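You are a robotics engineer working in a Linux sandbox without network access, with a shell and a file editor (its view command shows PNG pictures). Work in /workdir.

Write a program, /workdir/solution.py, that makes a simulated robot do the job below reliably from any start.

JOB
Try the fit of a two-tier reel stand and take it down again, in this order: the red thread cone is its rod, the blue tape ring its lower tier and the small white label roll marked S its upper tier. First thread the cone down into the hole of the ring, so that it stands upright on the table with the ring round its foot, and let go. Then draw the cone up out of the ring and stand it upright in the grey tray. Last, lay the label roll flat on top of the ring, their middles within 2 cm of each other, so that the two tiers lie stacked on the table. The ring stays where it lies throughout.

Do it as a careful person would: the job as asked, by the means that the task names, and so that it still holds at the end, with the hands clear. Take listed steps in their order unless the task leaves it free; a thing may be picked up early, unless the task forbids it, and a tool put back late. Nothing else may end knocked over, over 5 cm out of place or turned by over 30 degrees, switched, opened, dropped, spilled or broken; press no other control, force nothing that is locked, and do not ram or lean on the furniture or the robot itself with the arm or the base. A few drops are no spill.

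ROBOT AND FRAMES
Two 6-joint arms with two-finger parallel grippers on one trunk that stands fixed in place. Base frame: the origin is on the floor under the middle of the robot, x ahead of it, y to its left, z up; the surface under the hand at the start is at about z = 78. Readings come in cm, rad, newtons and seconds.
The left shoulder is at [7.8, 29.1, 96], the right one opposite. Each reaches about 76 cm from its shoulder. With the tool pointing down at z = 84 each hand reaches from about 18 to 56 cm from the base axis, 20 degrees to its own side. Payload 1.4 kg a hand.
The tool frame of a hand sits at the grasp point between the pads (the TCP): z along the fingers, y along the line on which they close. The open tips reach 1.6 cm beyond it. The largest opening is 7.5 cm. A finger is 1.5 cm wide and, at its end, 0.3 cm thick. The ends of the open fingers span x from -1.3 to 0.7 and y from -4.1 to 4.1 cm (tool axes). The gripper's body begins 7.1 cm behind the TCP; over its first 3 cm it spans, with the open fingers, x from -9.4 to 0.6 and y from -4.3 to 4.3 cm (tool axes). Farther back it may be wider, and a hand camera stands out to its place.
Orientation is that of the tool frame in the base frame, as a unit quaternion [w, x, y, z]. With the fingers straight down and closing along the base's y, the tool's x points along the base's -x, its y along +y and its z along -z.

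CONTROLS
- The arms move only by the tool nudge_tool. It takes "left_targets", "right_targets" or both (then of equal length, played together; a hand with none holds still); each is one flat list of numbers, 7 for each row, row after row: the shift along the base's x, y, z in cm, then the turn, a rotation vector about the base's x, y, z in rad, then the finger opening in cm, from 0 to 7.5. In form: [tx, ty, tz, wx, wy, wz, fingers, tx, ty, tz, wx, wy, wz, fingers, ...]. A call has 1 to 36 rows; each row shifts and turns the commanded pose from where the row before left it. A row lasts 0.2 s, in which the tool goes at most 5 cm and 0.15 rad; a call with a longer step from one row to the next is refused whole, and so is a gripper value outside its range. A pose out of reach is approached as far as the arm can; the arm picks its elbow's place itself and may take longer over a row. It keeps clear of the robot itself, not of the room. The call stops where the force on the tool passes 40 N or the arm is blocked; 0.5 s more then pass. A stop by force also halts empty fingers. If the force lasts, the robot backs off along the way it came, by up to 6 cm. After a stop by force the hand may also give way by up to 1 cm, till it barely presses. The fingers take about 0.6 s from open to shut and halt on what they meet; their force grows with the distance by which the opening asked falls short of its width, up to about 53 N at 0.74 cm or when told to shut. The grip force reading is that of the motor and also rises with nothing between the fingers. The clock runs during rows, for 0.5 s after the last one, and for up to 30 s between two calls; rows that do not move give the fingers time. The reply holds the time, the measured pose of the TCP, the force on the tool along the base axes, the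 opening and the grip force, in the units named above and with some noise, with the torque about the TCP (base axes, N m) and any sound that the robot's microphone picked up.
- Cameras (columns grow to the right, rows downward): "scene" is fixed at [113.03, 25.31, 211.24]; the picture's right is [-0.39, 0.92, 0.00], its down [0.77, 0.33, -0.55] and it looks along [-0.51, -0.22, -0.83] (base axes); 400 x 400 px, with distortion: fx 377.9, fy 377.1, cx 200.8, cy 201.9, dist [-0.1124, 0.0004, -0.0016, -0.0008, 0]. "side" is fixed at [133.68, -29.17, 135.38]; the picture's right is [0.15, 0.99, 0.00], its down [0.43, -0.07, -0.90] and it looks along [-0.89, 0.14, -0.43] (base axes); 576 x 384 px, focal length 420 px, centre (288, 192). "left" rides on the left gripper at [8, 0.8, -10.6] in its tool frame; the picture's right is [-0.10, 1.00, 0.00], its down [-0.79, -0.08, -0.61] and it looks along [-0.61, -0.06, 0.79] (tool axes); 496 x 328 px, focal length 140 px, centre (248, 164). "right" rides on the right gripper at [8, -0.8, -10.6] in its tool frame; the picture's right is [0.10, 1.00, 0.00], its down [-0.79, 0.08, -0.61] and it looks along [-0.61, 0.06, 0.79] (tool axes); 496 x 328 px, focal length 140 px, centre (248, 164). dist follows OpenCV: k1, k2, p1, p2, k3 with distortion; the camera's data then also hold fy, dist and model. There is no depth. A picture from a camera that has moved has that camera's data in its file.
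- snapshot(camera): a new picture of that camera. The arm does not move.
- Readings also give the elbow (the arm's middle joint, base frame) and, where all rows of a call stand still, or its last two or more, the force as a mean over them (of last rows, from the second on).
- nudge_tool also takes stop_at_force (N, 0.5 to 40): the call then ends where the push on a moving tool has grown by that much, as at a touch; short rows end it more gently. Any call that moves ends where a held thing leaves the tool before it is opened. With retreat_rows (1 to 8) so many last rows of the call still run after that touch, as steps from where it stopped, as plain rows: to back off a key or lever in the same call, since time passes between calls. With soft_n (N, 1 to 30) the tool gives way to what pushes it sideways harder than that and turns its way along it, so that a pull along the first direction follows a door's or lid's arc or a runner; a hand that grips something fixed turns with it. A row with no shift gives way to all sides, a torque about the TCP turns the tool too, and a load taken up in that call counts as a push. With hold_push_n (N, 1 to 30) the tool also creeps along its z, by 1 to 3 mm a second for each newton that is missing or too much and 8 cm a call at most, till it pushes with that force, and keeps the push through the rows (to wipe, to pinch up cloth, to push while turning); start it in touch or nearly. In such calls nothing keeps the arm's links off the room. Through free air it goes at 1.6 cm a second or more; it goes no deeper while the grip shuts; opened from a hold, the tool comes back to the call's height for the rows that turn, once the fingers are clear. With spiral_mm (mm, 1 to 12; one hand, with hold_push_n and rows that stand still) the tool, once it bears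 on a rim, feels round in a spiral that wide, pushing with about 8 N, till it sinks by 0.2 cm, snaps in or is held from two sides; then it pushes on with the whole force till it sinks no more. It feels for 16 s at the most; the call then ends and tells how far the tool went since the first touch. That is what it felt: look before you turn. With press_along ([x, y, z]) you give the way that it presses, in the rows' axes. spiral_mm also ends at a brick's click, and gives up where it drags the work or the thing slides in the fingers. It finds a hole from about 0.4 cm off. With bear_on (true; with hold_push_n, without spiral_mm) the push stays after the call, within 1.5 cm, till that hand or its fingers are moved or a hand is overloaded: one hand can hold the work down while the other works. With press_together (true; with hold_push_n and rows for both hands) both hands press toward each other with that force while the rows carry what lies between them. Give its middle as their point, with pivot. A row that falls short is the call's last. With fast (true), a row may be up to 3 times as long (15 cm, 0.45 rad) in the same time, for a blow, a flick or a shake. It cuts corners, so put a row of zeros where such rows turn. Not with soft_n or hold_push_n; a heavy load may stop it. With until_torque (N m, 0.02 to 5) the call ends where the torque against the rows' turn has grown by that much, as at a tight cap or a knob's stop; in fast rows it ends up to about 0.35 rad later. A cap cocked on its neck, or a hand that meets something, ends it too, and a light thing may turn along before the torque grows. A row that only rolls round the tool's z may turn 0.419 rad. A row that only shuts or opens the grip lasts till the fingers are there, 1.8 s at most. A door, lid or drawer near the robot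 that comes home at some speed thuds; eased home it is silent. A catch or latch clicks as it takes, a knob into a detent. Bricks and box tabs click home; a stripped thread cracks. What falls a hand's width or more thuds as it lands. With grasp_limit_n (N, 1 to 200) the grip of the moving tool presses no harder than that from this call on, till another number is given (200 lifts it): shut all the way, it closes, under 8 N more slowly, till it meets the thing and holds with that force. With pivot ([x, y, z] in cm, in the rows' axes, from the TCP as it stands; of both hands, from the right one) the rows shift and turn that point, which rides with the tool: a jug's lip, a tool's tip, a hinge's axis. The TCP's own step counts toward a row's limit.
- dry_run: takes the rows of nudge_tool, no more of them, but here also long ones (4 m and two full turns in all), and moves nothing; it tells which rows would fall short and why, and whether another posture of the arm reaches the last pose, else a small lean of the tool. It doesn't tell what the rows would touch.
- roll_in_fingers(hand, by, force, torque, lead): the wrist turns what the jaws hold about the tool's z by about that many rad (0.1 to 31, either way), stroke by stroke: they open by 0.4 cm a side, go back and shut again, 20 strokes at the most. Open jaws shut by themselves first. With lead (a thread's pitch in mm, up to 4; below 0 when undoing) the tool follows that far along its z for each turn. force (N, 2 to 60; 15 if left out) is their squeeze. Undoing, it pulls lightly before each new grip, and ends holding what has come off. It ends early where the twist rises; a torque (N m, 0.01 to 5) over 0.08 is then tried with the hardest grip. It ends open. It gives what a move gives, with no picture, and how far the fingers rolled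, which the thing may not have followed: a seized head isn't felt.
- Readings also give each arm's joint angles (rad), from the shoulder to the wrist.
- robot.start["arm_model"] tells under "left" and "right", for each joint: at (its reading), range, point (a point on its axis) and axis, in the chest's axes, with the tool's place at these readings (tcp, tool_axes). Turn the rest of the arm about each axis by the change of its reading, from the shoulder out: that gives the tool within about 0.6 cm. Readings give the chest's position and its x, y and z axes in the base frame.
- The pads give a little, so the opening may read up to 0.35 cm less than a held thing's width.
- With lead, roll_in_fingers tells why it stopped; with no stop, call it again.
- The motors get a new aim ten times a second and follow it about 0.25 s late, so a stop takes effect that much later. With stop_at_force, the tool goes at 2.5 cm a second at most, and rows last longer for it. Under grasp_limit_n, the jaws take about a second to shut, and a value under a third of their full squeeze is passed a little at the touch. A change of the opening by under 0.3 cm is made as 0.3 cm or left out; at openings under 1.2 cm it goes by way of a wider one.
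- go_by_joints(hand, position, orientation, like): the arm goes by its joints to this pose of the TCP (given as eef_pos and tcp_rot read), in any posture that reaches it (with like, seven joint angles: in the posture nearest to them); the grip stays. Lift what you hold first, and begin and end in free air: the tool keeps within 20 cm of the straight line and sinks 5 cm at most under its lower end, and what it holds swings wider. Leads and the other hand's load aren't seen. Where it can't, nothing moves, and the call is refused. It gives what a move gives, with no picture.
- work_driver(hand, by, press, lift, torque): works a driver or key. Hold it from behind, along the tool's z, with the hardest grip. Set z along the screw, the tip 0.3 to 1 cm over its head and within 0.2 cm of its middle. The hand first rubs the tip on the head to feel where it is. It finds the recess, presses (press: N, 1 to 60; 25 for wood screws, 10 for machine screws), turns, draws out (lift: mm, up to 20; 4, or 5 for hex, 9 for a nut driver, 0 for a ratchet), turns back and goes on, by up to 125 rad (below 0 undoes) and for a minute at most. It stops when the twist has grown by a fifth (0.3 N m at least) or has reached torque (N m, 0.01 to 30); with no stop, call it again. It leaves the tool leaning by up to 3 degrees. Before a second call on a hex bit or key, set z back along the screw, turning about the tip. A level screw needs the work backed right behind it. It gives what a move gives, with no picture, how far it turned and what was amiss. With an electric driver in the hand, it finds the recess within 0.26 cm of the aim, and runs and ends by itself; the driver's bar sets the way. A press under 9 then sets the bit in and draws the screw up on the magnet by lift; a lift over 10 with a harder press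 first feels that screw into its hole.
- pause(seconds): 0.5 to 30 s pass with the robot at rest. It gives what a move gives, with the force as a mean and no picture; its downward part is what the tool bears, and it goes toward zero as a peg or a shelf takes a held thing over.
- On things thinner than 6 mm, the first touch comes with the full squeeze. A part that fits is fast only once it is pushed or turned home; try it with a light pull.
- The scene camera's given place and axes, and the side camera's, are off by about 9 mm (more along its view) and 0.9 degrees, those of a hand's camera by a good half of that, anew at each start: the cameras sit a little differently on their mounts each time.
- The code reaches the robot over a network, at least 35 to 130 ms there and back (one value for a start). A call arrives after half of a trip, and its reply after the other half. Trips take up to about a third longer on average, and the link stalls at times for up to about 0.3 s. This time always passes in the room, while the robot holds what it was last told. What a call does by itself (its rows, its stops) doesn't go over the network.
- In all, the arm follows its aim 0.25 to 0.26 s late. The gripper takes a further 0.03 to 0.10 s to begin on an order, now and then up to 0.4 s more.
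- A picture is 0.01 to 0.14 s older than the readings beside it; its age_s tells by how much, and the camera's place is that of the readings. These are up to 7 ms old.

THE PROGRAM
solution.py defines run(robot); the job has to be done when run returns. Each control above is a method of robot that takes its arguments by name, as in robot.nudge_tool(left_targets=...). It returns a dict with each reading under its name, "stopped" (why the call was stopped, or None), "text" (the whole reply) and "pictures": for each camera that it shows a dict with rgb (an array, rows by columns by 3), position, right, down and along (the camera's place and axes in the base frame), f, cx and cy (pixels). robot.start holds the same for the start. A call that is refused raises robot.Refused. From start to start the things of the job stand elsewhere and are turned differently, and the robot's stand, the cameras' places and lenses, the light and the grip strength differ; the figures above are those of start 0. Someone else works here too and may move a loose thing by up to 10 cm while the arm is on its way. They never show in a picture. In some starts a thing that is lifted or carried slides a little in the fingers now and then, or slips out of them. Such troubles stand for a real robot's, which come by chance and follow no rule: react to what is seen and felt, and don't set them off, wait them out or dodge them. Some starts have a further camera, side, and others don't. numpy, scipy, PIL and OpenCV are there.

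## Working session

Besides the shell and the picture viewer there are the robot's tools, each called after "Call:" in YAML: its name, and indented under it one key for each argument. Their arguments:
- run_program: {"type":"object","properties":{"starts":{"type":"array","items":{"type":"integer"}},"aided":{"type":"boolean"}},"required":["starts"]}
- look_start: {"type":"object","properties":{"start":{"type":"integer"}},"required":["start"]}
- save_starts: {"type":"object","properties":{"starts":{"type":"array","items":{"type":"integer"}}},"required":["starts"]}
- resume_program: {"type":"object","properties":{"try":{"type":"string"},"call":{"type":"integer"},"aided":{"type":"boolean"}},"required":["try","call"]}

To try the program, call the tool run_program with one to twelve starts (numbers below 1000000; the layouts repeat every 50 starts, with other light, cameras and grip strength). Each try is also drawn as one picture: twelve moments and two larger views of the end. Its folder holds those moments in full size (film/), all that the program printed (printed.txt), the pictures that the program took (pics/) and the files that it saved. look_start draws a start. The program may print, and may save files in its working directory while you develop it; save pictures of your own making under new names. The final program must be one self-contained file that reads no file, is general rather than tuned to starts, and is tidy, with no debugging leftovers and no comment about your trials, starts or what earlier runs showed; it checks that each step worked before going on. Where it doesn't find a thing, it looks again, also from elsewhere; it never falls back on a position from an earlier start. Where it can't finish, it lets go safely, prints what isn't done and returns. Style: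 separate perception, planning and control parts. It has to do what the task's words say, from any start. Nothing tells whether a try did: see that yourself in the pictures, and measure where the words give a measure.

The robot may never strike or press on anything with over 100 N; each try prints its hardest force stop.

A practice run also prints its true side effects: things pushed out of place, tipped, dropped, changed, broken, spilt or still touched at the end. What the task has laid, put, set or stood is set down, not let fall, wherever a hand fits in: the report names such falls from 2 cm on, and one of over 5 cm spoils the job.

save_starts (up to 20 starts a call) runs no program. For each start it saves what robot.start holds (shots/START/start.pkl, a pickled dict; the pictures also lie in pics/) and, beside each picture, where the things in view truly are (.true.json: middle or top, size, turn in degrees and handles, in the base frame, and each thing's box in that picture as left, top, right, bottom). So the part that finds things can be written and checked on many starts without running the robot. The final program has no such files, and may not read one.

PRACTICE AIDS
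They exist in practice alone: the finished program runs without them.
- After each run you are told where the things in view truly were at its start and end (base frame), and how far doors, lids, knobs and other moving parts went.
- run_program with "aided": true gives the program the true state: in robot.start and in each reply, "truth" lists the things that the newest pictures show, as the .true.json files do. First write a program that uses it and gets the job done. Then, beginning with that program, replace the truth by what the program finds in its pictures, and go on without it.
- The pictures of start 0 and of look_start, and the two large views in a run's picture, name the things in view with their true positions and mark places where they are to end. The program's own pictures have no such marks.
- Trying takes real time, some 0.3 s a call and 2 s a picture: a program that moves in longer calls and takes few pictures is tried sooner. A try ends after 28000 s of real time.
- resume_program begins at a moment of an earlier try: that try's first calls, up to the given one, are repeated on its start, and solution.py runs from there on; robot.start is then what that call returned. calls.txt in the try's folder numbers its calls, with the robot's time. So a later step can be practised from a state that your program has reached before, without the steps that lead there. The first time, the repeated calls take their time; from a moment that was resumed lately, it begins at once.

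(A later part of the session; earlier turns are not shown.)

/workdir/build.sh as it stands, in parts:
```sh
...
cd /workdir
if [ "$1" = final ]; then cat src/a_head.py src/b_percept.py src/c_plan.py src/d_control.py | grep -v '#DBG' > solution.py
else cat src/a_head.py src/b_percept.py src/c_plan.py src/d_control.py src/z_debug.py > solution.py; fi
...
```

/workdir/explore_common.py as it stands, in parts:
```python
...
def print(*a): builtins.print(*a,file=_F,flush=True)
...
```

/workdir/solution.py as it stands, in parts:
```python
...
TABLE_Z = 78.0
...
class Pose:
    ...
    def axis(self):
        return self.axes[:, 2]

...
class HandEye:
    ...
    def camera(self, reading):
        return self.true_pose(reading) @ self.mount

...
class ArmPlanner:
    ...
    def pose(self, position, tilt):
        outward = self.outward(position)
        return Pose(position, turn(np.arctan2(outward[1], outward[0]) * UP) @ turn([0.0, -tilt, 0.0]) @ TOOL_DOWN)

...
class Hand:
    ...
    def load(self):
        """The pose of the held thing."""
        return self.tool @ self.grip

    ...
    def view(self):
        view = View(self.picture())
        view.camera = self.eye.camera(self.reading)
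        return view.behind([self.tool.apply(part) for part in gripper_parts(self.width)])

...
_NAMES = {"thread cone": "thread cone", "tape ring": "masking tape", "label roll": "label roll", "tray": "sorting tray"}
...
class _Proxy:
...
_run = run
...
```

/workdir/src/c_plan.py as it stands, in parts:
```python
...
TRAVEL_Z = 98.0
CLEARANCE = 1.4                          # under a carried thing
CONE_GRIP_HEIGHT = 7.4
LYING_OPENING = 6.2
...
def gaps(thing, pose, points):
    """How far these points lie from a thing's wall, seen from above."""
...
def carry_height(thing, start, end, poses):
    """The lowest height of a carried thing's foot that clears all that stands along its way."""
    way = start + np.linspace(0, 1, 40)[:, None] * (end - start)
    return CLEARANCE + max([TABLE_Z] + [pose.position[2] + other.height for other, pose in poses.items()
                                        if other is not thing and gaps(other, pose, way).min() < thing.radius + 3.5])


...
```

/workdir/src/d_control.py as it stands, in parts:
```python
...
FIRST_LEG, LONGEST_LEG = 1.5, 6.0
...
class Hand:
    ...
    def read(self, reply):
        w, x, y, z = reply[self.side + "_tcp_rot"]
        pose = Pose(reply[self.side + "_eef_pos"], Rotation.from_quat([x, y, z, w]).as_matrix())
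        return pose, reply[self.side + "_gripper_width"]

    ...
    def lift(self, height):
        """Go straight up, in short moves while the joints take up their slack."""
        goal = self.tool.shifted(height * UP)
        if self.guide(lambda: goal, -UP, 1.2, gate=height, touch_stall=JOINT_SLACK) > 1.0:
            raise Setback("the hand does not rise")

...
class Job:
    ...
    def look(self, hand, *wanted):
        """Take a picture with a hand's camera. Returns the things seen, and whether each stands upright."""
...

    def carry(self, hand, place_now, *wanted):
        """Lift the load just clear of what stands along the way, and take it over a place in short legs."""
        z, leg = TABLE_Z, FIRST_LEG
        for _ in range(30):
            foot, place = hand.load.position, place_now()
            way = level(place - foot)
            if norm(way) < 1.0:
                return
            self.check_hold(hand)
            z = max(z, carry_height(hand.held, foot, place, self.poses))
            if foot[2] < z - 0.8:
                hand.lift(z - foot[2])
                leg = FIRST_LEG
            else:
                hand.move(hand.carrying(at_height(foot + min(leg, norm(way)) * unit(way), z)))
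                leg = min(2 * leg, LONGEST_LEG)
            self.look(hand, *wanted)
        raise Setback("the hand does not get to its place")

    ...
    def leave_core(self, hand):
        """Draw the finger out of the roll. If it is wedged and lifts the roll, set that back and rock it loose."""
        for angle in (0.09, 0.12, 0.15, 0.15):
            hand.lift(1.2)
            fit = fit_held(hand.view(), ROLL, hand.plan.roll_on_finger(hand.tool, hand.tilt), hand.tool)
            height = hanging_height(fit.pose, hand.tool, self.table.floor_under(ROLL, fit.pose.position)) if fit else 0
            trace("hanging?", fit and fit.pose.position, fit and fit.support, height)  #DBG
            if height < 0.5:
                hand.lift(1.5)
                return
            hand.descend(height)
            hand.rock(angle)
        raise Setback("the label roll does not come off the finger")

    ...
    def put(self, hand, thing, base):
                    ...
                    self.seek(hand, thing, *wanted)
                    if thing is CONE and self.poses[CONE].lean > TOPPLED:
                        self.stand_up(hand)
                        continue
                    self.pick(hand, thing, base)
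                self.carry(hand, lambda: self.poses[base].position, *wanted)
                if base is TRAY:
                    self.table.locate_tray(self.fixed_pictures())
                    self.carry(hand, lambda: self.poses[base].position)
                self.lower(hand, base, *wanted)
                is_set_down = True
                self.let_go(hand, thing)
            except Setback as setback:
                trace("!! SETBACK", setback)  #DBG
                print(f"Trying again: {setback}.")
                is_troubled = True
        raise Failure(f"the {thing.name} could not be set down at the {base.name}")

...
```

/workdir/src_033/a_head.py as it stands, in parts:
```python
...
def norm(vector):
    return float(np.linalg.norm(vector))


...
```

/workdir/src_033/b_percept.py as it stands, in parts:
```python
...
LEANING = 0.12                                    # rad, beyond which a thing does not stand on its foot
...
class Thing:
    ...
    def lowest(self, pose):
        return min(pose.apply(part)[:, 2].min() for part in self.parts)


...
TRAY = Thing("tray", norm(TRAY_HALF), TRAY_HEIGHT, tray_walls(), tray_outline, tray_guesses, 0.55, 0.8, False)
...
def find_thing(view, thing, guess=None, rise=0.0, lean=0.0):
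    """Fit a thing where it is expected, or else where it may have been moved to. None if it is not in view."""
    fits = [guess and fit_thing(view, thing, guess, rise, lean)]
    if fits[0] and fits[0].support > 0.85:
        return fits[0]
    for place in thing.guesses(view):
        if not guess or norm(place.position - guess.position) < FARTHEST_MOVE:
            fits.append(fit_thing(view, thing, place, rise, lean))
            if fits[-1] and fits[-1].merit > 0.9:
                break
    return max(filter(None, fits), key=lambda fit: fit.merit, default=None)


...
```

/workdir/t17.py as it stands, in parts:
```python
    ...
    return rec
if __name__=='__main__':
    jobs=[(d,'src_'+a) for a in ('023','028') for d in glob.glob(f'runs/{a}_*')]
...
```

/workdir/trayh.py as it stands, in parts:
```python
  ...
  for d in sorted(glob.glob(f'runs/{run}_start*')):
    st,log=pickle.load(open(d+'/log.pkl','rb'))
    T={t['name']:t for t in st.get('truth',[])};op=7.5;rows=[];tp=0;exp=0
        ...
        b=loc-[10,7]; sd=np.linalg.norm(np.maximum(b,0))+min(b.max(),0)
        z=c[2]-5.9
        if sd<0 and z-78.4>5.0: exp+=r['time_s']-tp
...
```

```bash
cd /workdir && diff -r src src_033; cat ovc.py; python3 ovc.py 034_start312:64,67,72,75,77,82 034_start302:62,67,70
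```

```text
diff -r src/c_plan.py src_033/c_plan.py
165,170d164
< def has_room(thing, place, poses):
<     """Whether a thing can be set down at this place clear of all others."""
<     return all(gaps(other, pose, place[None])[0] > thing.radius + 1.5
<                for other, pose in poses.items() if other is not thing)
< 
< 
diff -r src/d_control.py src_033/d_control.py
31d30
<         self.least_width = 0.0        # of a sound grip on it
147,148c146
<         self.held, self.grip = thing, self.tool.inverse() @ pose
<         self.origin, self.least_width = pose.position, widths[0]
---
>         self.held, self.grip, self.origin = thing, self.tool.inverse() @ pose, pose.position
296,303d293
<     def check_hold(self, hand):
<         """If the load has slid to the fingertips, set it down for a new grip as soon as there is room below."""
<         thing, foot = hand.held, hand.load.position
<         if hand.width < hand.least_width and (norm(foot - hand.origin) < 2.0 or has_room(thing, foot, self.poses)):
<             hand.set_down()
<             hand.held = None
<             raise Setback(f"the {thing.name} has slid to the fingertips")
< 
312d301
<             self.check_hold(hand)
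import sys,cv2,numpy as np
ims=[]
x0,y0,x1,y1=150,0,650,420
for a in sys.argv[1:]:
    d,i=a.split(':'); 
    for j in i.split(','):
        im=cv2.imread(f'runs/{d}/ov{int(j):03d}.jpg')[y0:y1,x0:x1].copy(); cv2.putText(im,d[4:]+' '+j,(5,20),0,0.6,(0,255,255),2); ims.append(im)
cols=3
while len(ims)%cols: ims.append(ims[0]*0)
cv2.imwrite("v/c.png",np.vstack([np.hstack(ims[j:j+cols]) for j in range(0,len(ims),cols)]))
```

View /workdir/v/c.png

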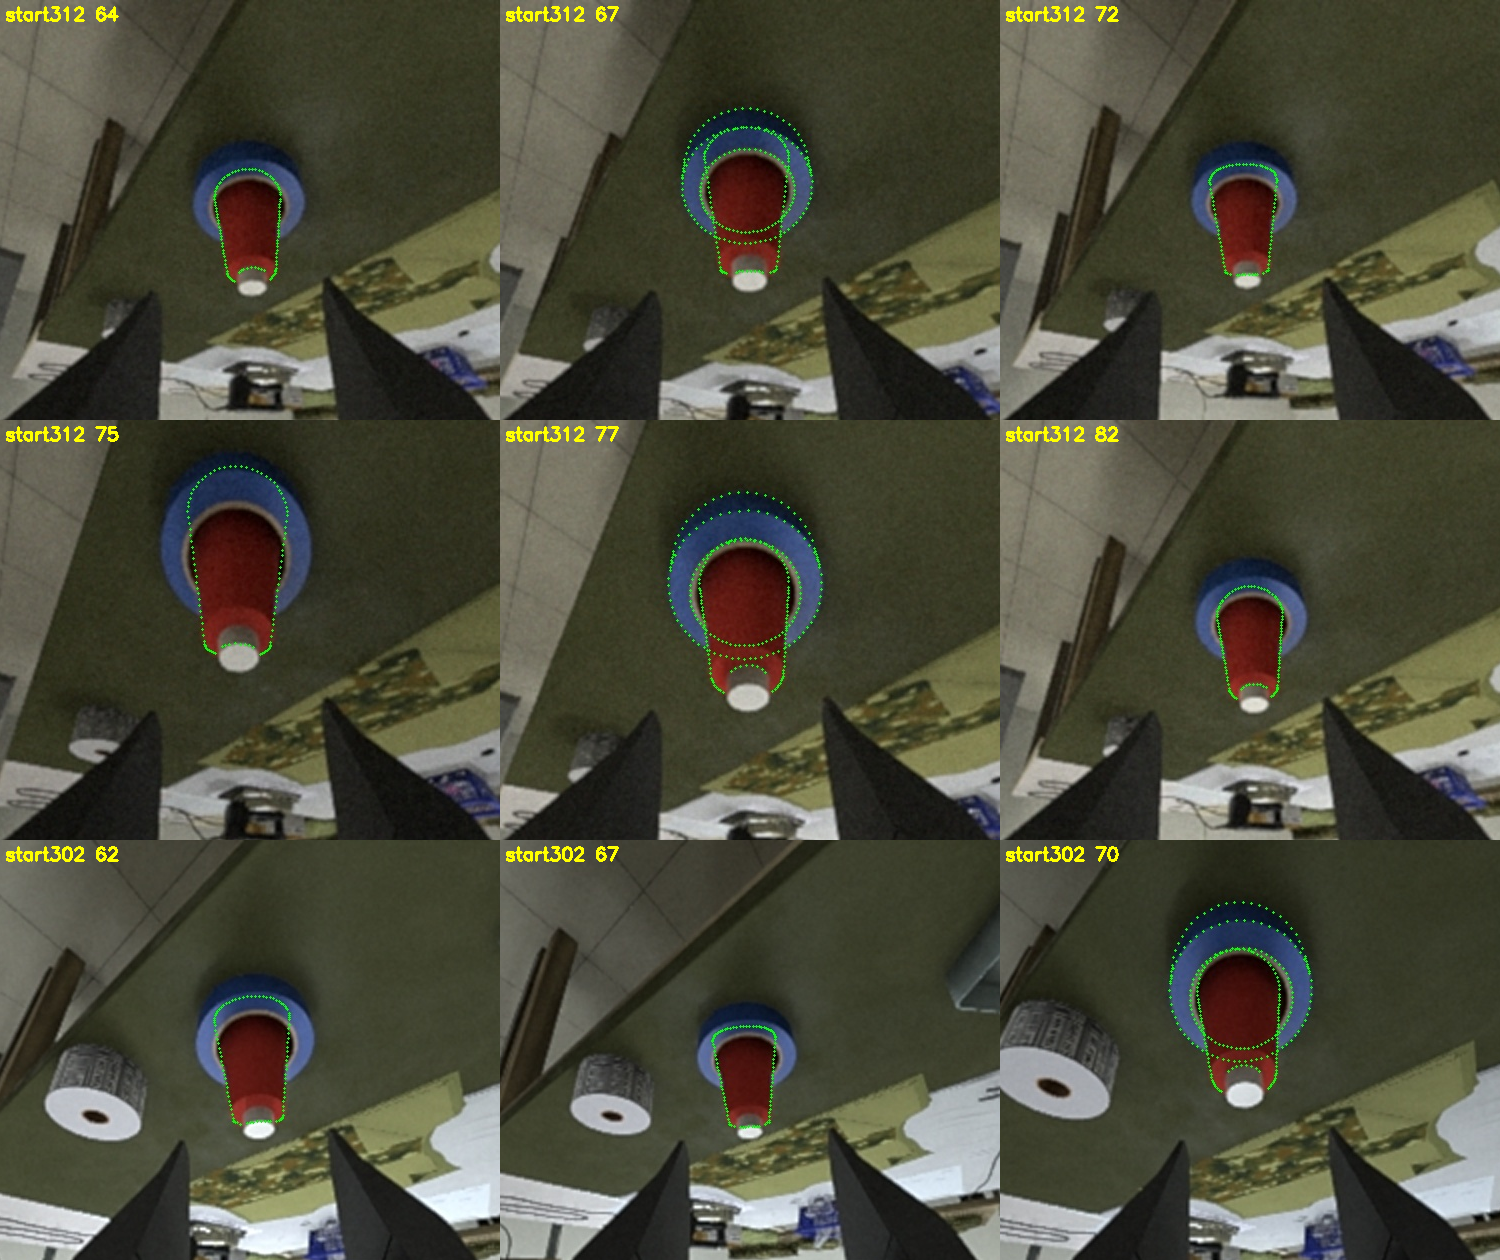

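```bash
cd /workdir && cat > cands.py <<'E'
"""replay logged runs with their own code; record the candidate fits of every find_thing call that went past the expected fit"""
import sys,glob,pickle,importlib.util,os,tempfile,numpy as np,io,contextlib
from multiprocessing import Pool
def work(d):
    d=os.path.abspath(d)
    try: st,log=pickle.load(open(d+'/log.pkl','rb'))
    except Exception: return []
    os.chdir(tempfile.mkdtemp())
    sp=importlib.util.spec_from_file_location('sol',d+'/solution.py'); S=importlib.util.module_from_spec(sp); sys.modules['sol']=S; sp.loader.exec_module(S)
    S.trace_look=lambda *a:None
    out=[];cur=[None];state={'i':0}
    ff,ft=S.find_thing,S.fit_thing
    def fit_thing(*a,**k):
        f=ft(*a,**k)
        if cur[0] is not None: cur[0].append(f and (f.pose.position.copy(),f.pose.lean,f.support,f.seen,f.pose.axis.copy()))
        return f
    def find_thing(view,thing,guess=None,*a,**k):
        cur[0]=[]; f=ff(view,thing,guess,*a,**k); c=cur[0]; cur[0]=None
        tr=S._TRUTH.get(S._NAMES[thing.name])
        if thing.is_round and tr: out.append(dict(run=os.path.basename(d),call=state['i'],thing=thing.name,guess=guess is not None,c=c,truth=dict(tr),fixed=view.camera.position[2]>125))
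        return f
    S.fit_thing,S.find_thing=fit_thing,find_thing
    class End(BaseException): pass
    class R:
        start=st
        class Refused(Exception): pass
        def __getattr__(s,n):
            def f(**k):
                if state['i']>=len(log) or log[state['i']][0]!=n: raise End()
                state['i']+=1; return log[state['i']-1][2]
            return f
    try:
        with contextlib.redirect_stdout(io.StringIO()): S._run(S._Proxy(R()))
    except End: pass
    except Exception as e: print(d,'ERR',repr(e)[:100])
    return out
if __name__=='__main__':
    ds=[d for r in sys.argv[1:] for d in sorted(glob.glob(f'runs/{r}_start*'))]
    with Pool(min(8,os.cpu_count()),maxtasksperchild=1) as p: res=p.map(work,[os.path.abspath(d) for d in ds],1)
    res=[x for r in res for x in r]; pickle.dump(res,open('/workdir/cands.pkl','wb')); print(len(ds),'runs',len(res),'calls')
E
nproc; time OMP_NUM_THREADS=1 OPENBLAS_NUM_THREADS=1 python3 cands.py 034 032 028 023 022 021 020
```

```text
2
/workdir/runs/022_start0 ERR Done('standing again')
/workdir/runs/022_start10 ERR Done('standing again')
/workdir/runs/022_start3 ERR Done('standing again')
/workdir/runs/021_start10 ERR Done('standing again')
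/workdir/runs/021_start17 ERR Done('standing again')
/workdir/runs/021_start0 ERR Failure('the thread cone could not be set down at the tape ring')
/workdir/runs/021_start29 ERR Done('standing again')
/workdir/runs/021_start24 ERR Done('standing again')
/workdir/runs/021_start3 ERR Done('standing again')
/workdir/runs/021_start4 ERR Done('standing again')
/workdir/runs/021_start8 ERR Done('standing again')
65 runs 4272 calls
real	3m50.710s
user	7m20.794s
sys	0m10.214s
```

```bash
cd /workdir && cat > rule.py <<'E'
import pickle,numpy as np
R=pickle.load(open('cands.pkl','rb'))
H={'thread cone':5.9,'label roll':2.9,'tape ring':1.22}
def err(r,f):
    c=f[0]+H[r['thing']]*f[4]; t=r['truth']
    return np.linalg.norm(c[:2]-t['centre'][:2]), abs(np.degrees(f[1])-t['tilt'])
multi=[r for r in R if sum(f is not None for f in r['c'])>1 and not r['fixed']]
print(len(R),'calls;',len(multi),'with several fits')
for pen in (1.0,0.92,0.85,0.8,0.7):
    bad=[]
    for r in multi:
        f=max(filter(None,r['c']),key=lambda f:f[2]*f[3]**0.3*(pen if f[1]>0.2 else 1))
        e=err(r,f)
        if e[1]>12: bad.append((r['run'],r['call'],r['thing'][-4:],'true',r['truth']['tilt'],'fit',int(np.degrees(f[1]))))
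    print(pen,len(bad),bad)
print()
for r in multi:
    fs=list(filter(None,r['c'])); up=[f for f in fs if f[1]<=0.2]; le=[f for f in fs if f[1]>0.2]
    if up and le:
        m=lambda f:f[2]*f[3]**0.3
        u,l=max(up,key=m),max(le,key=m)
        if m(u)/m(l)<1.08: print(r['run'],r['call'],r['thing'],'tilt',r['truth']['tilt'],'up %.2f/%.2f lean%d %.2f/%.2f ratio %.2f'%(u[2],u[3],np.degrees(l[1]),l[2],l[3],m(u)/m(l)))
E
python3 rule.py
```

```text
4272 calls; 150 with several fits
1.0 6 [('034_start302', 62, 'cone', 'true', 0, 'fit', 26), ('034_start309', 165, 'cone', 'true', 0, 'fit', 27), ('034_start312', 67, 'cone', 'true', 0, 'fit', 25), ('034_start312', 75, 'cone', 'true', 0, 'fit', 22), ('034_start312', 85, 'cone', 'true', 0, 'fit', 25), ('034_start312', 93, 'cone', 'true', 0, 'fit', 22)]
0.92 0 []
0.85 0 []
0.8 0 []
0.7 0 []

034_start302 62 thread cone tilt 0 up 0.83/0.68 lean26 0.92/0.52 ratio 0.97
034_start302 70 thread cone tilt 0 up 0.79/0.74 lean23 0.84/0.60 ratio 1.00
034_start309 165 thread cone tilt 0 up 0.84/0.63 lean27 0.92/0.50 ratio 0.99
034_start312 67 thread cone tilt 0 up 0.83/0.64 lean25 0.90/0.51 ratio 0.99
034_start312 75 thread cone tilt 0 up 0.72/0.70 lean22 0.81/0.57 ratio 0.95
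034_start312 77 thread cone tilt 0 up 0.75/0.72 lean23 0.79/0.57 ratio 1.02
034_start312 85 thread cone tilt 0 up 0.84/0.65 lean25 0.91/0.53 ratio 0.98
034_start312 93 thread cone tilt 0 up 0.73/0.75 lean22 0.79/0.61 ratio 0.99
034_start312 109 thread cone tilt 0 up 0.82/0.66 lean26 0.82/0.53 ratio 1.07
034_start312 111 thread cone tilt 0 up 0.80/0.68 lean26 0.80/0.53 ratio 1.07
028_start205 58 thread cone tilt 0 up 0.90/0.58 lean27 0.95/0.46 ratio 1.01
028_start205 60 thread cone tilt 0 up 0.96/0.50 lean26 0.93/0.46 ratio 1.07
023_start156 62 thread cone tilt 0 up 0.95/0.58 lean27 0.96/0.50 ratio 1.04
023_start172 55 thread cone tilt 0 up 1.00/0.53 lean22 1.00/0.47 ratio 1.04
023_start172 59 thread cone tilt 0 up 0.89/0.62 lean24 0.92/0.51 ratio 1.02
020_start50 61 thread cone tilt 0 up 0.85/0.65 lean29 0.87/0.50 ratio 1.06
```

```bash
cd /workdir && cat > ringh.py <<'E'
import glob,pickle,numpy as np,sys
out={'thread cone':[],'label roll':[]}
for run in sys.argv[1:]:
  for d in sorted(glob.glob(f'runs/{run}_start*')):
    st,log=pickle.load(open(d+'/log.pkl','rb'))
    T={t['name']:t for t in st.get('truth',[])};op={'left':7.5,'right':7.5}
    for i,(n,k,r) in enumerate(log):
        for t in r.get('truth',[]): T[t['name']]=t
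        if n!='nudge_tool': continue
        s='left' if 'left_targets' in k else 'right'; op[s]=k[s+'_targets'][-1]
        name,rad=('thread cone',3.4) if s=='left' else ('label roll',4.5)
        if op[s]>0 or name not in T or r[s+'_gripper_width']<2: continue
        off=np.linalg.norm(np.array(T[name]['centre'][:2])-T['masking tape']['centre'][:2])
        if 1.5<off<5.6+rad: out[name].append((T[name]['foot_top_z'][0]-80.45,T[name]['tilt'],d[5:],i+1))
for n,v in out.items():
    a=np.array([x[0] for x in v]); print(n,len(a),'pct 1/5/50/95/99',np.percentile(a,[1,5,50,95,99]).round(2),'tilt med',np.median([x[1] for x in v]),[(round(x[0],2),)+x[1:] for x in sorted(v)[:5]])
E
python3 ringh.py 023 028 032
```

```text
thread cone 117 pct 1/5/50/95/99 [-0.05  0.73  2.55  3.45  4.1 ] tilt med 1.0 [(-0.05, 2, '023_start53', 91), (-0.05, 2, '023_start53', 92), (-0.05, 2, '023_start53', 93), (0.55, 1, '032_start264', 47), (0.55, 2, '023_start53', 94)]
label roll 59 pct 1/5/50/95/99 [0.64 1.05 1.35 2.06 2.38] tilt med 1.0 [(0.35, 11, '023_start58', 173), (0.85, 1, '023_start156', 171), (1.05, 1, '023_start167', 165), (1.05, 1, '028_start222', 161), (1.05, 3, '032_start260', 289)]
```

```bash
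cd /workdir && python3 - <<'E'
def edit(p,pairs):
    s=open(p).read()
    for a,b in pairs:
        assert s.count(a)==1,a
        s=s.replace(a,b)
    open(p,'w').write(s)
edit('src/b_percept.py',[
('''            if fits[-1] and fits[-1].merit > 0.9:
                break
    return max(filter(None, fits), key=lambda fit: fit.merit, default=None)
''','''            if fits[-1] and fits[-1].merit > 0.9:
                break
    return max(filter(None, fits), key=credibility, default=None)
'''),
('''def find_thing(''','''def credibility(fit):
    """A leaning pose has to fit clearly better than an upright one, as it can hide its foot behind a nearer thing."""
    return fit.merit * (0.85 if fit.pose.lean > 2 * LEANING else 1.0)


def find_thing('''),
])
edit('src/c_plan.py',[
('''CLEARANCE = 1.4                          # under a carried thing
''','''CLEARANCE, TRAY_CLEARANCE = 1.4, 0.75    # under a carried thing; over the tray it is high above its place as it is
'''),
('''    return CLEARANCE + max([TABLE_Z] + [pose.position[2] + other.height for other, pose in poses.items()
                                        if other is not thing and gaps(other, pose, way).min() < thing.radius + 3.5])
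''','''    tops = [pose.position[2] + other.height + (TRAY_CLEARANCE if other is TRAY else CLEARANCE)
            for other, pose in poses.items() if other is not thing and gaps(other, pose, way).min() < thing.radius + 3.5]
    return max([TABLE_Z + CLEARANCE, *tops])
'''),
])
edit('src/d_control.py',[
('''    def carry(self, hand, place_now, *wanted):
        """Lift the load just clear of what stands along the way, and take it over a place in short legs."""
        z, leg = TABLE_Z, FIRST_LEG
''','''    def carry(self, hand, place_now, *wanted, near=1.0):
        """Keep the load just clear of what stands along the way, and take it over a place in short legs."""
        leg = FIRST_LEG
'''),
('''            if norm(way) < 1.0:
''','''            if norm(way) < near:
'''),
('''            z = max(z, carry_height(hand.held, foot, place, self.poses))
            if foot[2] < z - 0.8:
''','''            z = carry_height(hand.held, foot, place, self.poses) + foot[2] - hand.held.lowest(hand.load)
            if foot[2] < z - 0.5:
'''),
('''                    self.carry(hand, lambda: self.poses[base].position)
''','''                    self.carry(hand, lambda: self.poses[base].position, near=2.0)
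'''),
('''            hand.lift(1.5)
            self.look(hand, *wanted)
''','''            hand.lift(1.0)
            self.look(hand, *wanted)
'''),
])
E
./build.sh final; awk 'length>120{print FNR": "length}' solution.py; grep -n -A12 "def carry_height" solution.py; grep -n -A16 "def lift" solution.py
```

```text
896: 121
892:def carry_height(thing, start, end, poses):
893-    """The lowest height of a carried thing's foot that clears all that stands along its way."""
894-    way = start + np.linspace(0, 1, 40)[:, None] * (end - start)
895-    tops = [pose.position[2] + other.height + (TRAY_CLEARANCE if other is TRAY else CLEARANCE)
896-            for other, pose in poses.items() if other is not thing and gaps(other, pose, way).min() < thing.radius + 3.5]
897-    return max([TABLE_Z + CLEARANCE, *tops])
898-
899-
900-def eased_shares(distance, angle, step):
901-    """Shares of a move for its rows, with a gentle start and end."""
902-    for count in range(1, 200):
903-        weights = np.minimum(np.minimum(np.arange(count) + 1, count - np.arange(count)), 3)
904-        shares = weights / weights.sum()
1022:    def lift(self, height):
1023-        """Go straight up, in short moves while the joints take up their slack."""
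1024-        goal = self.tool.shifted(height * UP)
1025-        if self.guide(lambda: goal, -UP, 1.2, gate=height, touch_stall=JOINT_SLACK) > 1.0:
1026-            raise Setback("the hand does not rise")
1027-
1028-    def descend(self, depth):
1029-        """Go straight down, no farther than till something is touched."""
1030-        goal = self.tool.shifted(-depth * UP)
1031-        self.guide(lambda: goal, UP, 1.0)
1032-
1033-    def rock(self, angle):
1034-        """Pitch the tool to and fro."""
1035-        step = np.append(np.zeros(3), angle / 3 * self.reading.axes[:, 1])
1036-        for steps in ([step] * 3, [-step] * 6, [step] * 3):
1037-            self.send(steps)
1038-
```

```bash
cd /workdir && python3 - <<'E'
def edit(p,pairs):
    s=open(p).read()
    for a,b in pairs:
        assert s.count(a)==1,a
        s=s.replace(a,b)
    open(p,'w').write(s)
edit('src/c_plan.py',[
('''CLEARANCE, TRAY_CLEARANCE = 1.4, 0.75    # under a carried thing; over the tray it is high above its place as it is
''','''CLEARANCE = 1.4                          # under a carried thing
TRAY_CLEARANCE = 0.75                    # less over the tray's high wall, to keep a fall short if the load slips
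'''),
('''    """The lowest height of a carried thing's foot that clears all that stands along its way."""
''','''    """The least height at which a carried thing clears all that stands along its way."""
'''),
('''    tops = [pose.position[2] + other.height + (TRAY_CLEARANCE if other is TRAY else CLEARANCE)
            for other, pose in poses.items() if other is not thing and gaps(other, pose, way).min() < thing.radius + 3.5]
    return max([TABLE_Z + CLEARANCE, *tops])
''','''    heights = [TABLE_Z + CLEARANCE]
    for other, pose in poses.items():
        if other is not thing and gaps(other, pose, way).min() < thing.radius + 3.5:
            heights.append(pose.position[2] + other.height + (TRAY_CLEARANCE if other is TRAY else CLEARANCE))
    return max(heights)
'''),
])
E
./build.sh final; awk 'length>120{print FNR": "length}' solution.py; ./build.sh; sed -i "s/z=c\[2\]-5.9/z=T['thread cone']['foot_top_z'][0]/" trayh.py; python3 trayh.py 028 032 | tail -1
```

```text
over wall: clearance mean 1.64 sd 0.24 min 1.0 max 2.4 | inside: max fall 6.1, >5: 40 of 97 exposure mean 6.7 s
```

Call:
run_program:
  starts: [351,352,353,356,358,359,362,364,367,369,372,377]
  aided: true

```text
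start 351: the program ran to its end; ended at 200 s after 204 calls; force stops 0; side effects: none; picture: runs/035_start351/film.png
truly, at the start (base frame, cm): thread cone middle [42.7, 18.3, 83.9], turned 44.0 degrees; olive table leaf top [51.5, -3.0, 78.0], turned -90.0 degrees; label tray top [60.9, 36.9, 78.4], turned 18.0 degrees; label roll middle [52.2, -19.4, 80.9], turned -22.0 degrees; masking tape middle [57.9, -1.6, 79.2], turned -90.0 degrees; sorting tray middle [60.9, 36.9, 80.0], turned 18.0 degrees
truly, at the end (base frame, cm): thread cone middle [61.0, 36.4, 84.3], turned 69.0 degrees; olive table leaf top [51.5, -3.0, 78.0], turned -90.0 degrees; label tray top [60.9, 36.9, 78.4], turned 18.0 degrees; label roll middle [58.0, -1.4, 83.4], turned -7.0 degrees; masking tape middle [57.9, -1.6, 79.2], turned -90.0 degrees; sorting tray middle [60.9, 36.9, 80.0], turned 18.0 degrees

start 352: the program ran to its end; ended at 179 s after 184 calls; force stops 0; side effects: none; picture: runs/035_start352/film.png
truly, at the start (base frame, cm): thread cone middle [48.9, 17.4, 83.9], turned -85.0 degrees; olive table leaf top [51.5, -3.0, 78.0], turned -90.0 degrees; label tray top [54.7, 35.8, 78.4], turned -132.0 degrees; label roll middle [43.0, -13.0, 80.9], turned -31.0 degrees; masking tape middle [48.6, 4.1, 79.2], turned -90.0 degrees; sorting tray middle [54.7, 35.8, 80.0], turned -132.0 degrees
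truly, at the end (base frame, cm): thread cone middle [55.3, 36.2, 84.3], turned -62.0 degrees; olive table leaf top [51.5, -3.0, 78.0], turned -90.0 degrees; label tray top [54.7, 35.8, 78.4], turned -132.0 degrees; label roll middle [49.0, 4.1, 83.4], turned -20.0 degrees; masking tape middle [48.6, 4.1, 79.2], turned -90.0 degrees; sorting tray middle [54.7, 35.8, 80.0], turned -132.0 degrees

start 353: the program ran to its end; ended at 189 s after 194 calls; force stops 0; side effects: none; picture: runs/035_start353/film.png
truly, at the start (base frame, cm): thread cone middle [39.0, 13.6, 83.9], turned 15.0 degrees; olive table leaf top [46.5, -8.0, 78.0], turned -90.0 degrees; label tray top [48.8, 31.8, 78.4], turned 152.0 degrees; label roll middle [50.1, -21.3, 80.9], turned -22.0 degrees; masking tape middle [45.6, -2.6, 79.2], turned -90.0 degrees; sorting tray middle [48.8, 31.8, 80.0], turned 152.0 degrees
truly, at the end (base frame, cm): thread cone middle [48.9, 31.8, 84.3], turned 44.0 degrees; olive table leaf top [46.5, -8.0, 78.0], turned -90.0 degrees; label tray top [48.8, 31.8, 78.4], turned 152.0 degrees; label roll middle [45.5, -2.4, 83.4], turned 0.0 degrees; masking tape middle [45.4, -2.5, 79.2], turned -90.0 degrees; sorting tray middle [48.8, 31.8, 80.0], turned 152.0 degrees

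start 356: the program ran to its end; ended at 187 s after 193 calls; force stops 0; side effects: none; picture: runs/035_start356/film.png
truly, at the start (base frame, cm): thread cone middle [38.2, 8.0, 83.9], turned -129.0 degrees; olive table leaf top [46.5, -3.0, 78.0], turned -90.0 degrees; label tray top [52.0, 13.4, 78.4], turned -86.0 degrees; label roll middle [38.0, -23.8, 80.9], turned -125.0 degrees; masking tape middle [55.8, -7.1, 79.2], turned -90.0 degrees; sorting tray middle [52.0, 13.4, 80.0], turned -86.0 degrees
truly, at the end (base frame, cm): thread cone middle [51.9, 12.4, 84.3], turned -115.0 degrees; olive table leaf top [46.5, -3.0, 78.0], turned -90.0 degrees; label tray top [52.0, 13.4, 78.4], turned -86.0 degrees; label roll middle [55.7, -7.0, 83.4], turned -110.0 degrees; masking tape middle [55.6, -7.0, 79.2], turned -90.0 degrees; sorting tray middle [52.0, 13.4, 80.0], turned -86.0 degrees

start 358: the program ran to its end; ended at 212 s after 200 calls; force stops 0; side effects: none; picture: runs/035_start358/film.png
truly, at the start (base frame, cm): thread cone middle [52.7, 6.1, 83.9], turned -104.0 degrees; olive table leaf top [46.5, -13.0, 78.0], turned -90.0 degrees; label tray top [54.4, 26.7, 78.4], turned -106.0 degrees; label roll middle [37.7, -25.5, 80.9], turned -92.0 degrees; masking tape middle [57.0, -7.6, 79.2], turned -90.0 degrees; sorting tray middle [54.4, 26.7, 80.0], turned -106.0 degrees
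truly, at the end (base frame, cm): thread cone middle [54.2, 26.3, 84.3], turned -82.0 degrees; olive table leaf top [46.5, -13.0, 78.0], turned -90.0 degrees; label tray top [54.4, 26.7, 78.4], turned -106.0 degrees; label roll middle [57.2, -7.6, 83.4], turned -79.0 degrees; masking tape middle [57.0, -7.6, 79.2], turned -90.0 degrees; sorting tray middle [54.4, 26.7, 80.0], turned -106.0 degrees

start 359: the program ran to its end; ended at 224 s after 207 calls; force stops 0; side effects: none; picture: runs/035_start359/film.png
truly, at the start (base frame, cm): thread cone middle [36.3, 4.7, 83.9], turned -151.0 degrees; olive table leaf top [46.5, -8.0, 78.0], turned -90.0 degrees; label tray top [55.8, 33.4, 78.4], turned -33.0 degrees; label roll middle [48.3, -34.0, 80.9], turned -170.0 degrees; masking tape middle [55.8, -11.2, 79.2], turned -90.0 degrees; sorting tray middle [55.8, 33.4, 80.0], turned -33.0 degrees
truly, at the end (base frame, cm): thread cone middle [55.4, 32.5, 84.3], turned -106.0 degrees; olive table leaf top [46.5, -8.0, 78.0], turned -90.0 degrees; label tray top [55.8, 33.4, 78.4], turned -33.0 degrees; label roll middle [55.7, -10.9, 83.4], turned -144.0 degrees; masking tape middle [55.6, -11.0, 79.2], turned -90.0 degrees; sorting tray middle [55.8, 33.4, 80.0], turned -33.0 degrees

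start 362: the program ran to its end; ended at 234 s after 228 calls; force stops 0; side effects: none; picture: runs/035_start362/film.png
truly, at the start (base frame, cm): thread cone middle [38.6, 12.2, 83.9], turned 132.0 degrees; olive table leaf top [46.5, -8.0, 78.0], turned -90.0 degrees; label tray top [45.3, 30.8, 78.4], turned -139.0 degrees; label roll middle [44.2, -37.5, 80.9], turned -69.0 degrees; masking tape middle [42.6, -3.4, 79.2], turned -90.0 degrees; sorting tray middle [45.3, 30.8, 80.0], turned -139.0 degrees
truly, at the end (base frame, cm): thread cone middle [45.9, 30.7, 84.3], turned 165.0 degrees; olive table leaf top [46.5, -8.0, 78.0], turned -90.0 degrees; label tray top [45.3, 30.8, 78.4], turned -139.0 degrees; label roll middle [43.0, -3.8, 83.4], turned -21.0 degrees; masking tape middle [42.6, -3.4, 79.2], turned -90.0 degrees; sorting tray middle [45.3, 30.8, 80.0], turned -139.0 degrees
Trying again: the thread cone has slipped out of the fingers.
Trying again: the thread cone has moved.

start 364: the program ran to its end; ended at 201 s after 191 calls; force stops 0; side effects: none; picture: runs/035_start364/film.png
truly, at the start (base frame, cm): thread cone middle [36.0, 16.3, 83.9], turned -87.0 degrees; olive table leaf top [41.5, -13.0, 78.0], turned -90.0 degrees; label tray top [50.0, 17.0, 78.4], turned -90.0 degrees; label roll middle [44.5, -28.6, 80.9], turned 87.0 degrees; masking tape middle [44.1, -6.3, 79.2], turned -90.0 degrees; sorting tray middle [50.0, 17.0, 80.0], turned -90.0 degrees; shirt back panel middle [69.0, -19.1, 78.3], its own corners [[59.4, 9.8, 78.3], [60.0, -47.5, 78.2], [63.8, -45.6, 78.4], [71.1, -3.0, 78.5]], 57% lying open
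truly, at the end (base frame, cm): thread cone middle [50.6, 17.0, 84.3], turned -78.0 degrees; olive table leaf top [41.5, -13.0, 78.0], turned -90.0 degrees; label tray top [50.0, 17.0, 78.4], turned -90.0 degrees; label roll middle [44.4, -6.6, 83.4], turned 118.0 degrees; masking tape middle [44.0, -6.3, 79.2], turned -90.0 degrees; sorting tray middle [50.0, 17.0, 80.0], turned -90.0 degrees

start 367: the program ran to its end; ended at 189 s after 193 calls; force stops 0; side effects: none; picture: runs/035_start367/film.png
truly, at the start (base frame, cm): thread cone middle [37.5, 4.2, 83.9], turned 78.0 degrees; olive table leaf top [46.5, -3.0, 78.0], turned -90.0 degrees; label tray top [59.2, 37.3, 78.4], turned -98.0 degrees; label roll middle [48.7, -21.8, 80.9], turned -93.0 degrees; masking tape middle [53.3, 3.0, 79.2], turned -90.0 degrees; sorting tray middle [59.2, 37.3, 80.0], turned -98.0 degrees
truly, at the end (base frame, cm): thread cone middle [59.6, 37.2, 84.3], turned 124.0 degrees; olive table leaf top [46.5, -3.0, 78.0], turned -90.0 degrees; label tray top [59.2, 37.3, 78.4], turned -98.0 degrees; label roll middle [53.3, 3.3, 83.4], turned -66.0 degrees; masking tape middle [53.2, 3.0, 79.2], turned -90.0 degrees; sorting tray middle [59.2, 37.3, 80.0], turned -98.0 degrees

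start 369: the program ran to its end; ended at 202 s after 193 calls; force stops 0; side effects: none; picture: runs/035_start369/film.png
truly, at the start (base frame, cm): thread cone middle [47.3, 20.5, 83.9], turned -175.0 degrees; olive table leaf top [56.5, -8.0, 78.0], turned -90.0 degrees; label tray top [62.6, 28.7, 78.4], turned 75.0 degrees; label roll middle [55.6, -36.9, 80.9], turned -55.0 degrees; masking tape middle [48.2, -0.8, 79.2], turned -90.0 degrees
truly, at the end (base frame, cm): thread cone middle [62.8, 28.5, 84.3], turned -163.0 degrees; olive table leaf top [56.5, -8.0, 78.0], turned -90.0 degrees; label tray top [62.6, 28.7, 78.4], turned 75.0 degrees; label roll middle [48.3, -0.6, 83.4], turned -12.0 degrees; masking tape middle [48.1, -0.8, 79.2], turned -90.0 degrees; sorting tray middle [62.6, 28.7, 80.0], turned 75.0 degrees

start 372: the program ran to its end; ended at 212 s after 223 calls; force stops 0; side effects: none; picture: runs/035_start372/film.png
truly, at the start (base frame, cm): thread cone middle [41.5, 1.1, 83.9], turned 89.0 degrees; olive table leaf top [46.5, -8.0, 78.0], turned -90.0 degrees; label tray top [51.4, 26.9, 78.4], turned -166.0 degrees; label roll middle [46.0, -18.9, 80.9], turned 153.0 degrees; masking tape middle [56.7, -1.3, 79.2], turned -90.0 degrees; sorting tray middle [51.4, 26.9, 80.0], turned -166.0 degrees
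truly, at the end (base frame, cm): thread cone middle [52.4, 27.0, 84.3], turned 130.0 degrees; olive table leaf top [46.5, -8.0, 78.0], turned -90.0 degrees; label tray top [51.4, 26.9, 78.4], turned -166.0 degrees; label roll middle [56.1, -0.7, 83.4], turned 169.0 degrees; masking tape middle [55.8, -0.9, 79.2], turned -90.0 degrees; sorting tray middle [51.4, 26.9, 80.0], turned -166.0 degrees
Trying again: the thread cone has moved.

start 377: the program ran to its end; ended at 203 s after 184 calls; force stops 0; side effects: none; picture: runs/035_start377/film.png
truly, at the start (base frame, cm): thread cone middle [37.7, 3.1, 83.9], turned -54.0 degrees; olive table leaf top [41.5, -13.0, 78.0], turned -90.0 degrees; label tray top [42.2, 20.2, 78.4], turned -1.0 degrees; label roll middle [51.1, -29.3, 80.9], turned -110.0 degrees; masking tape middle [39.4, -11.5, 79.2], turned -90.0 degrees; sorting tray middle [42.2, 20.2, 80.0], turned -1.0 degrees
truly, at the end (base frame, cm): thread cone middle [42.7, 19.5, 84.3], turned -32.0 degrees; olive table leaf top [41.5, -13.0, 78.0], turned -90.0 degrees; label tray top [42.2, 20.2, 78.4], turned -1.0 degrees; label roll middle [39.4, -11.4, 83.4], turned -82.0 degrees; masking tape middle [39.4, -11.5, 79.2], turned -90.0 degrees; sorting tray middle [42.2, 20.2, 80.0], turned -1.0 degrees
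```

```bash
cd /workdir && python3 trayh.py 035; python3 ringh.py 035; python3 summ.py 035; python3 audit.py 035
```

```text
035_start351 exp 4 5.1:0.9 -0.3:1.4 -5.4:1.7 -6.7:1.1 -6.6:0.3 -6.6:-0.4 -6.6:-0.8 -6.6:-1.4 -6.6:-3.0
035_start352 exp 0 4.3:0.8 -1.3:1.2 -4.6:1.3 -6.5:0.8 -6.7:0.0 -6.7:-0.4 -6.7:-0.8 -6.7:-1.6 -6.7:-3.1
035_start353 exp 0 4.6:1.0 -0.7:0.9 -6.0:1.1 -7.0:0.5 -6.8:0.1 -6.7:-0.4 -6.8:-0.8 -7.0:-1.7 -6.8:-3.2
035_start356 exp 2 5.2:-4.0 5.2:-4.0 5.5:-4.0 5.5:-3.6 5.2:-2.4 5.2:-1.3 5.1:0.0 5.3:0.6 4.1:1.5
035_start358 exp 3 5.3:1.1 -0.3:1.1 -5.7:1.2 -5.2:1.1 -6.1:1.7 -6.8:0.4 -6.9:0.2 -6.9:-0.1 -6.8:-0.9
035_start359 exp 0 1.8:1.1 -3.1:1.0 -5.2:1.0 -5.9:0.4 -6.1:0.5 -6.1:0.2 -6.0:-0.6 -6.1:-1.3 -6.1:-2.9
035_start362 exp 0 2.3:1.0 -1.8:0.8 -6.0:0.9 -6.5:0.7 -6.3:0.1 -6.3:-0.2 -6.5:-0.8 -6.4:-1.9 -6.4:-3.2
035_start364 exp 0 5.1:0.8 3.0:0.5 6.1:0.7 3.7:0.9 -2.1:1.0 -6.8:1.0 -6.9:0.8 -6.8:0.6 -6.7:0.0
035_start367 exp 0 0.8:1.2 -5.0:1.2 -5.8:0.7 -6.8:-1.3 -6.6:-2.0 -6.4:-2.4 -6.6:-3.6
035_start369 exp 0 6.0:-4.0 6.2:-4.0 6.4:-3.9 6.2:-3.5 5.9:-2.3 5.9:-1.1 5.9:0.1 6.1:0.6 6.1:1.1
035_start372 exp 0 5.6:1.2 -0.6:1.1 -5.9:1.0 -6.7:0.3 -6.9:-0.2 -7.0:-0.4 -7.0:-0.9 -6.9:-1.7 -6.9:-3.1
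035_start377 exp 0 3.1:1.0 -2.6:1.1 -6.2:0.9 -6.7:0.2 -6.5:-0.4 -6.4:-0.9 -6.3:-1.3 -6.3:-2.9 -6.3:-3.1
over wall: clearance mean 1.06 sd 0.26 min 0.5 max 1.7 | inside: max fall 5.3, >5: 3 of 36 exposure mean 0.8 s
thread cone 46 pct 1/5/50/95/99 [0.68 0.95 1.95 2.62 3.2 ] tilt med 1.0 [(0.55, 3, '035_start372', 50), (0.85, 3, '035_start358', 97), (0.95, 1, '035_start351', 98), (0.95, 3, '035_start372', 52), (0.95, 3, '035_start372', 53)]
label roll 21 pct 1/5/50/95/99 [1.15 1.15 1.35 1.75 2.07] tilt med 1.0 [(1.15, 1, '035_start356', 175), (1.15, 1, '035_start367', 172), (1.15, 1, '035_start367', 174), (1.25, 0, '035_start352', 160), (1.25, 1, '035_start352', 162)]
035_start351 204  ringmove 0.0 roll-ring 0.2 z83.4 t0 m0.96 T46 P+[-0.480.3] T33 P+[-0.580.17] m0.97 T32 P+[0.020.15]
035_start352 184  ringmove 0.0 roll-ring 0.4 z83.4 t0 m0.94 T24 P+[-0.24-0.01] T24 P+[-0.35-0.02] m0.95 T27 P+[0.36-0.09]
035_start353 194  ringmove 0.2 roll-ring 0.1 z83.4 t0 m0.95 T24 P+[-0.490.25] T24 P+[0.320.37] m0.97 T24 P+[0.120.09]
035_start356 193  ringmove 0.2 roll-ring 0.1 z83.4 t0 m0.92 T43 P+[0.9-0.83] T43 P+[-0.340.45] m0.97 T25 P+[-0.020.03]
035_start358 200  ringmove 0.0 roll-ring 0.2 z83.4 t0 m0.97 T45 P+[-0.370.17] T41 P+[0.130.59] m0.98 T32 P+[0.17-0.08]
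035_start359 207  ringmove 0.3 roll-ring 0.1 z83.4 t0 m0.97 T52 P+[1.13-0.83] T46 P+[-0.340.14] m0.93 T24 P+[0.110.05]
035_start362 228  ringmove 0.0 roll-ring 0.6 z83.4 t0 m0.94 T24 !the thread cone has slipped out of the fingers T24 !the thread cone has moved T24 P+[-0.280.13] T24 P+[-0.490.2] m0.96 T24 P+[0.46-0.3]
035_start364 191  ringmove 0.1 roll-ring 0.5 z83.4 t0 m0.94 T24 P+[-0.360.18] T24 P+[0.40.02] m0.98 T24 P+[0.32-0.28]
035_start367 193  ringmove 0.1 roll-ring 0.3 z83.4 t0 m0.94 T24 P+[-0.470.08] T25 P+[-0.160.31] m0.97 T30 P+[-0.030.22]
035_start369 193  ringmove 0.1 roll-ring 0.3 z83.4 t0 m0.95 T24 P+[-0.290.21] T24 P+[0.360.63] m0.97 T24 P+[0.060.18]
035_start372 223  ringmove 1.0 roll-ring 0.4 z83.4 t0 m0.93 T32 !the thread cone has moved T33 P+[-0.610.25] T34 P+[-0.370.27] m0.98 T31 P+[0.210.14]
035_start377 184  ringmove 0.0 roll-ring 0.1 z83.4 t0 m0.98 T25 P+[-0.210.08] T24 P+[-0.48-0.29] m0.96 T24 P+[-0.020.1]
035_start351 Fmax 13 tray 0.0 | cone rel drop0.2 t0 off0.1 z83.9 ; cone rel drop0.0 t0 ; roll rel drop0.0 t0 off0.2 z83.4
035_start352 Fmax 11 tray 0.0 | cone rel drop0.2 t0 off0.2 z83.9 ; cone rel drop0.0 t0 ; roll rel drop0.1 t0 off0.4 z83.4
035_start353 Fmax 10 tray 0.0 | cone rel drop0.1 t0 off0.3 z83.9 ; cone rel drop0.0 t0 ; roll rel drop0.0 t0 off0.1 z83.4
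035_start356 Fmax 17 tray 0.0 | cone rel drop0.1 t0 off0.1 z83.9 ; cone rel drop0.0 t0 ; roll rel drop0.0 t0 off0.0 z83.4
035_start358 Fmax 17 tray 0.0 | cone rel drop0.1 t0 off0.2 z83.9 ; cone rel drop0.4 t0 ; roll rel drop0.0 t0 off0.2 z83.4
035_start359 Fmax 16 tray 0.0 | cone rel drop0.1 t0 off0.1 z83.9 ; cone rel drop0.2 t0 ; roll rel drop0.1 t0 off0.1 z83.4
035_start362 Fmax 11 tray 0.0 | cone rel drop0.1 t0 ; cone rel drop0.1 t0 off0.1 z83.9 ; cone rel drop0.1 t0 ; roll rel drop0.0 t0 off0.6 z83.4
035_start364 Fmax 12 tray 0.0 | cone rel drop0.0 t0 off0.1 z83.9 ; cone rel drop0.1 t0 ; roll rel drop0.0 t0 off0.5 z83.4
035_start367 Fmax 16 tray 0.0 | cone rel drop0.0 t0 off0.2 z83.9 ; cone rel drop0.0 t0 ; roll rel drop0.0 t0 off0.3 z83.4
035_start369 Fmax 13 tray 0.0 | cone rel drop0.2 t0 off0.1 z83.9 ; cone rel drop0.1 t0 ; roll rel drop0.0 t0 off0.3 z83.4
035_start372 Fmax 14 tray 0.0 | cone FELL/SLID 0.7@50 ; cone rel drop0.2 t0 off0.3 z83.9 ; cone rel drop0.2 t0 ; roll rel drop0.1 t0 off0.4 z83.4
035_start377 Fmax 10 tray 0.0 | cone rel drop0.1 t0 off0.1 z83.9 ; cone rel drop0.4 t0 ; roll rel drop0.2 t0 off0.1 z83.4
```

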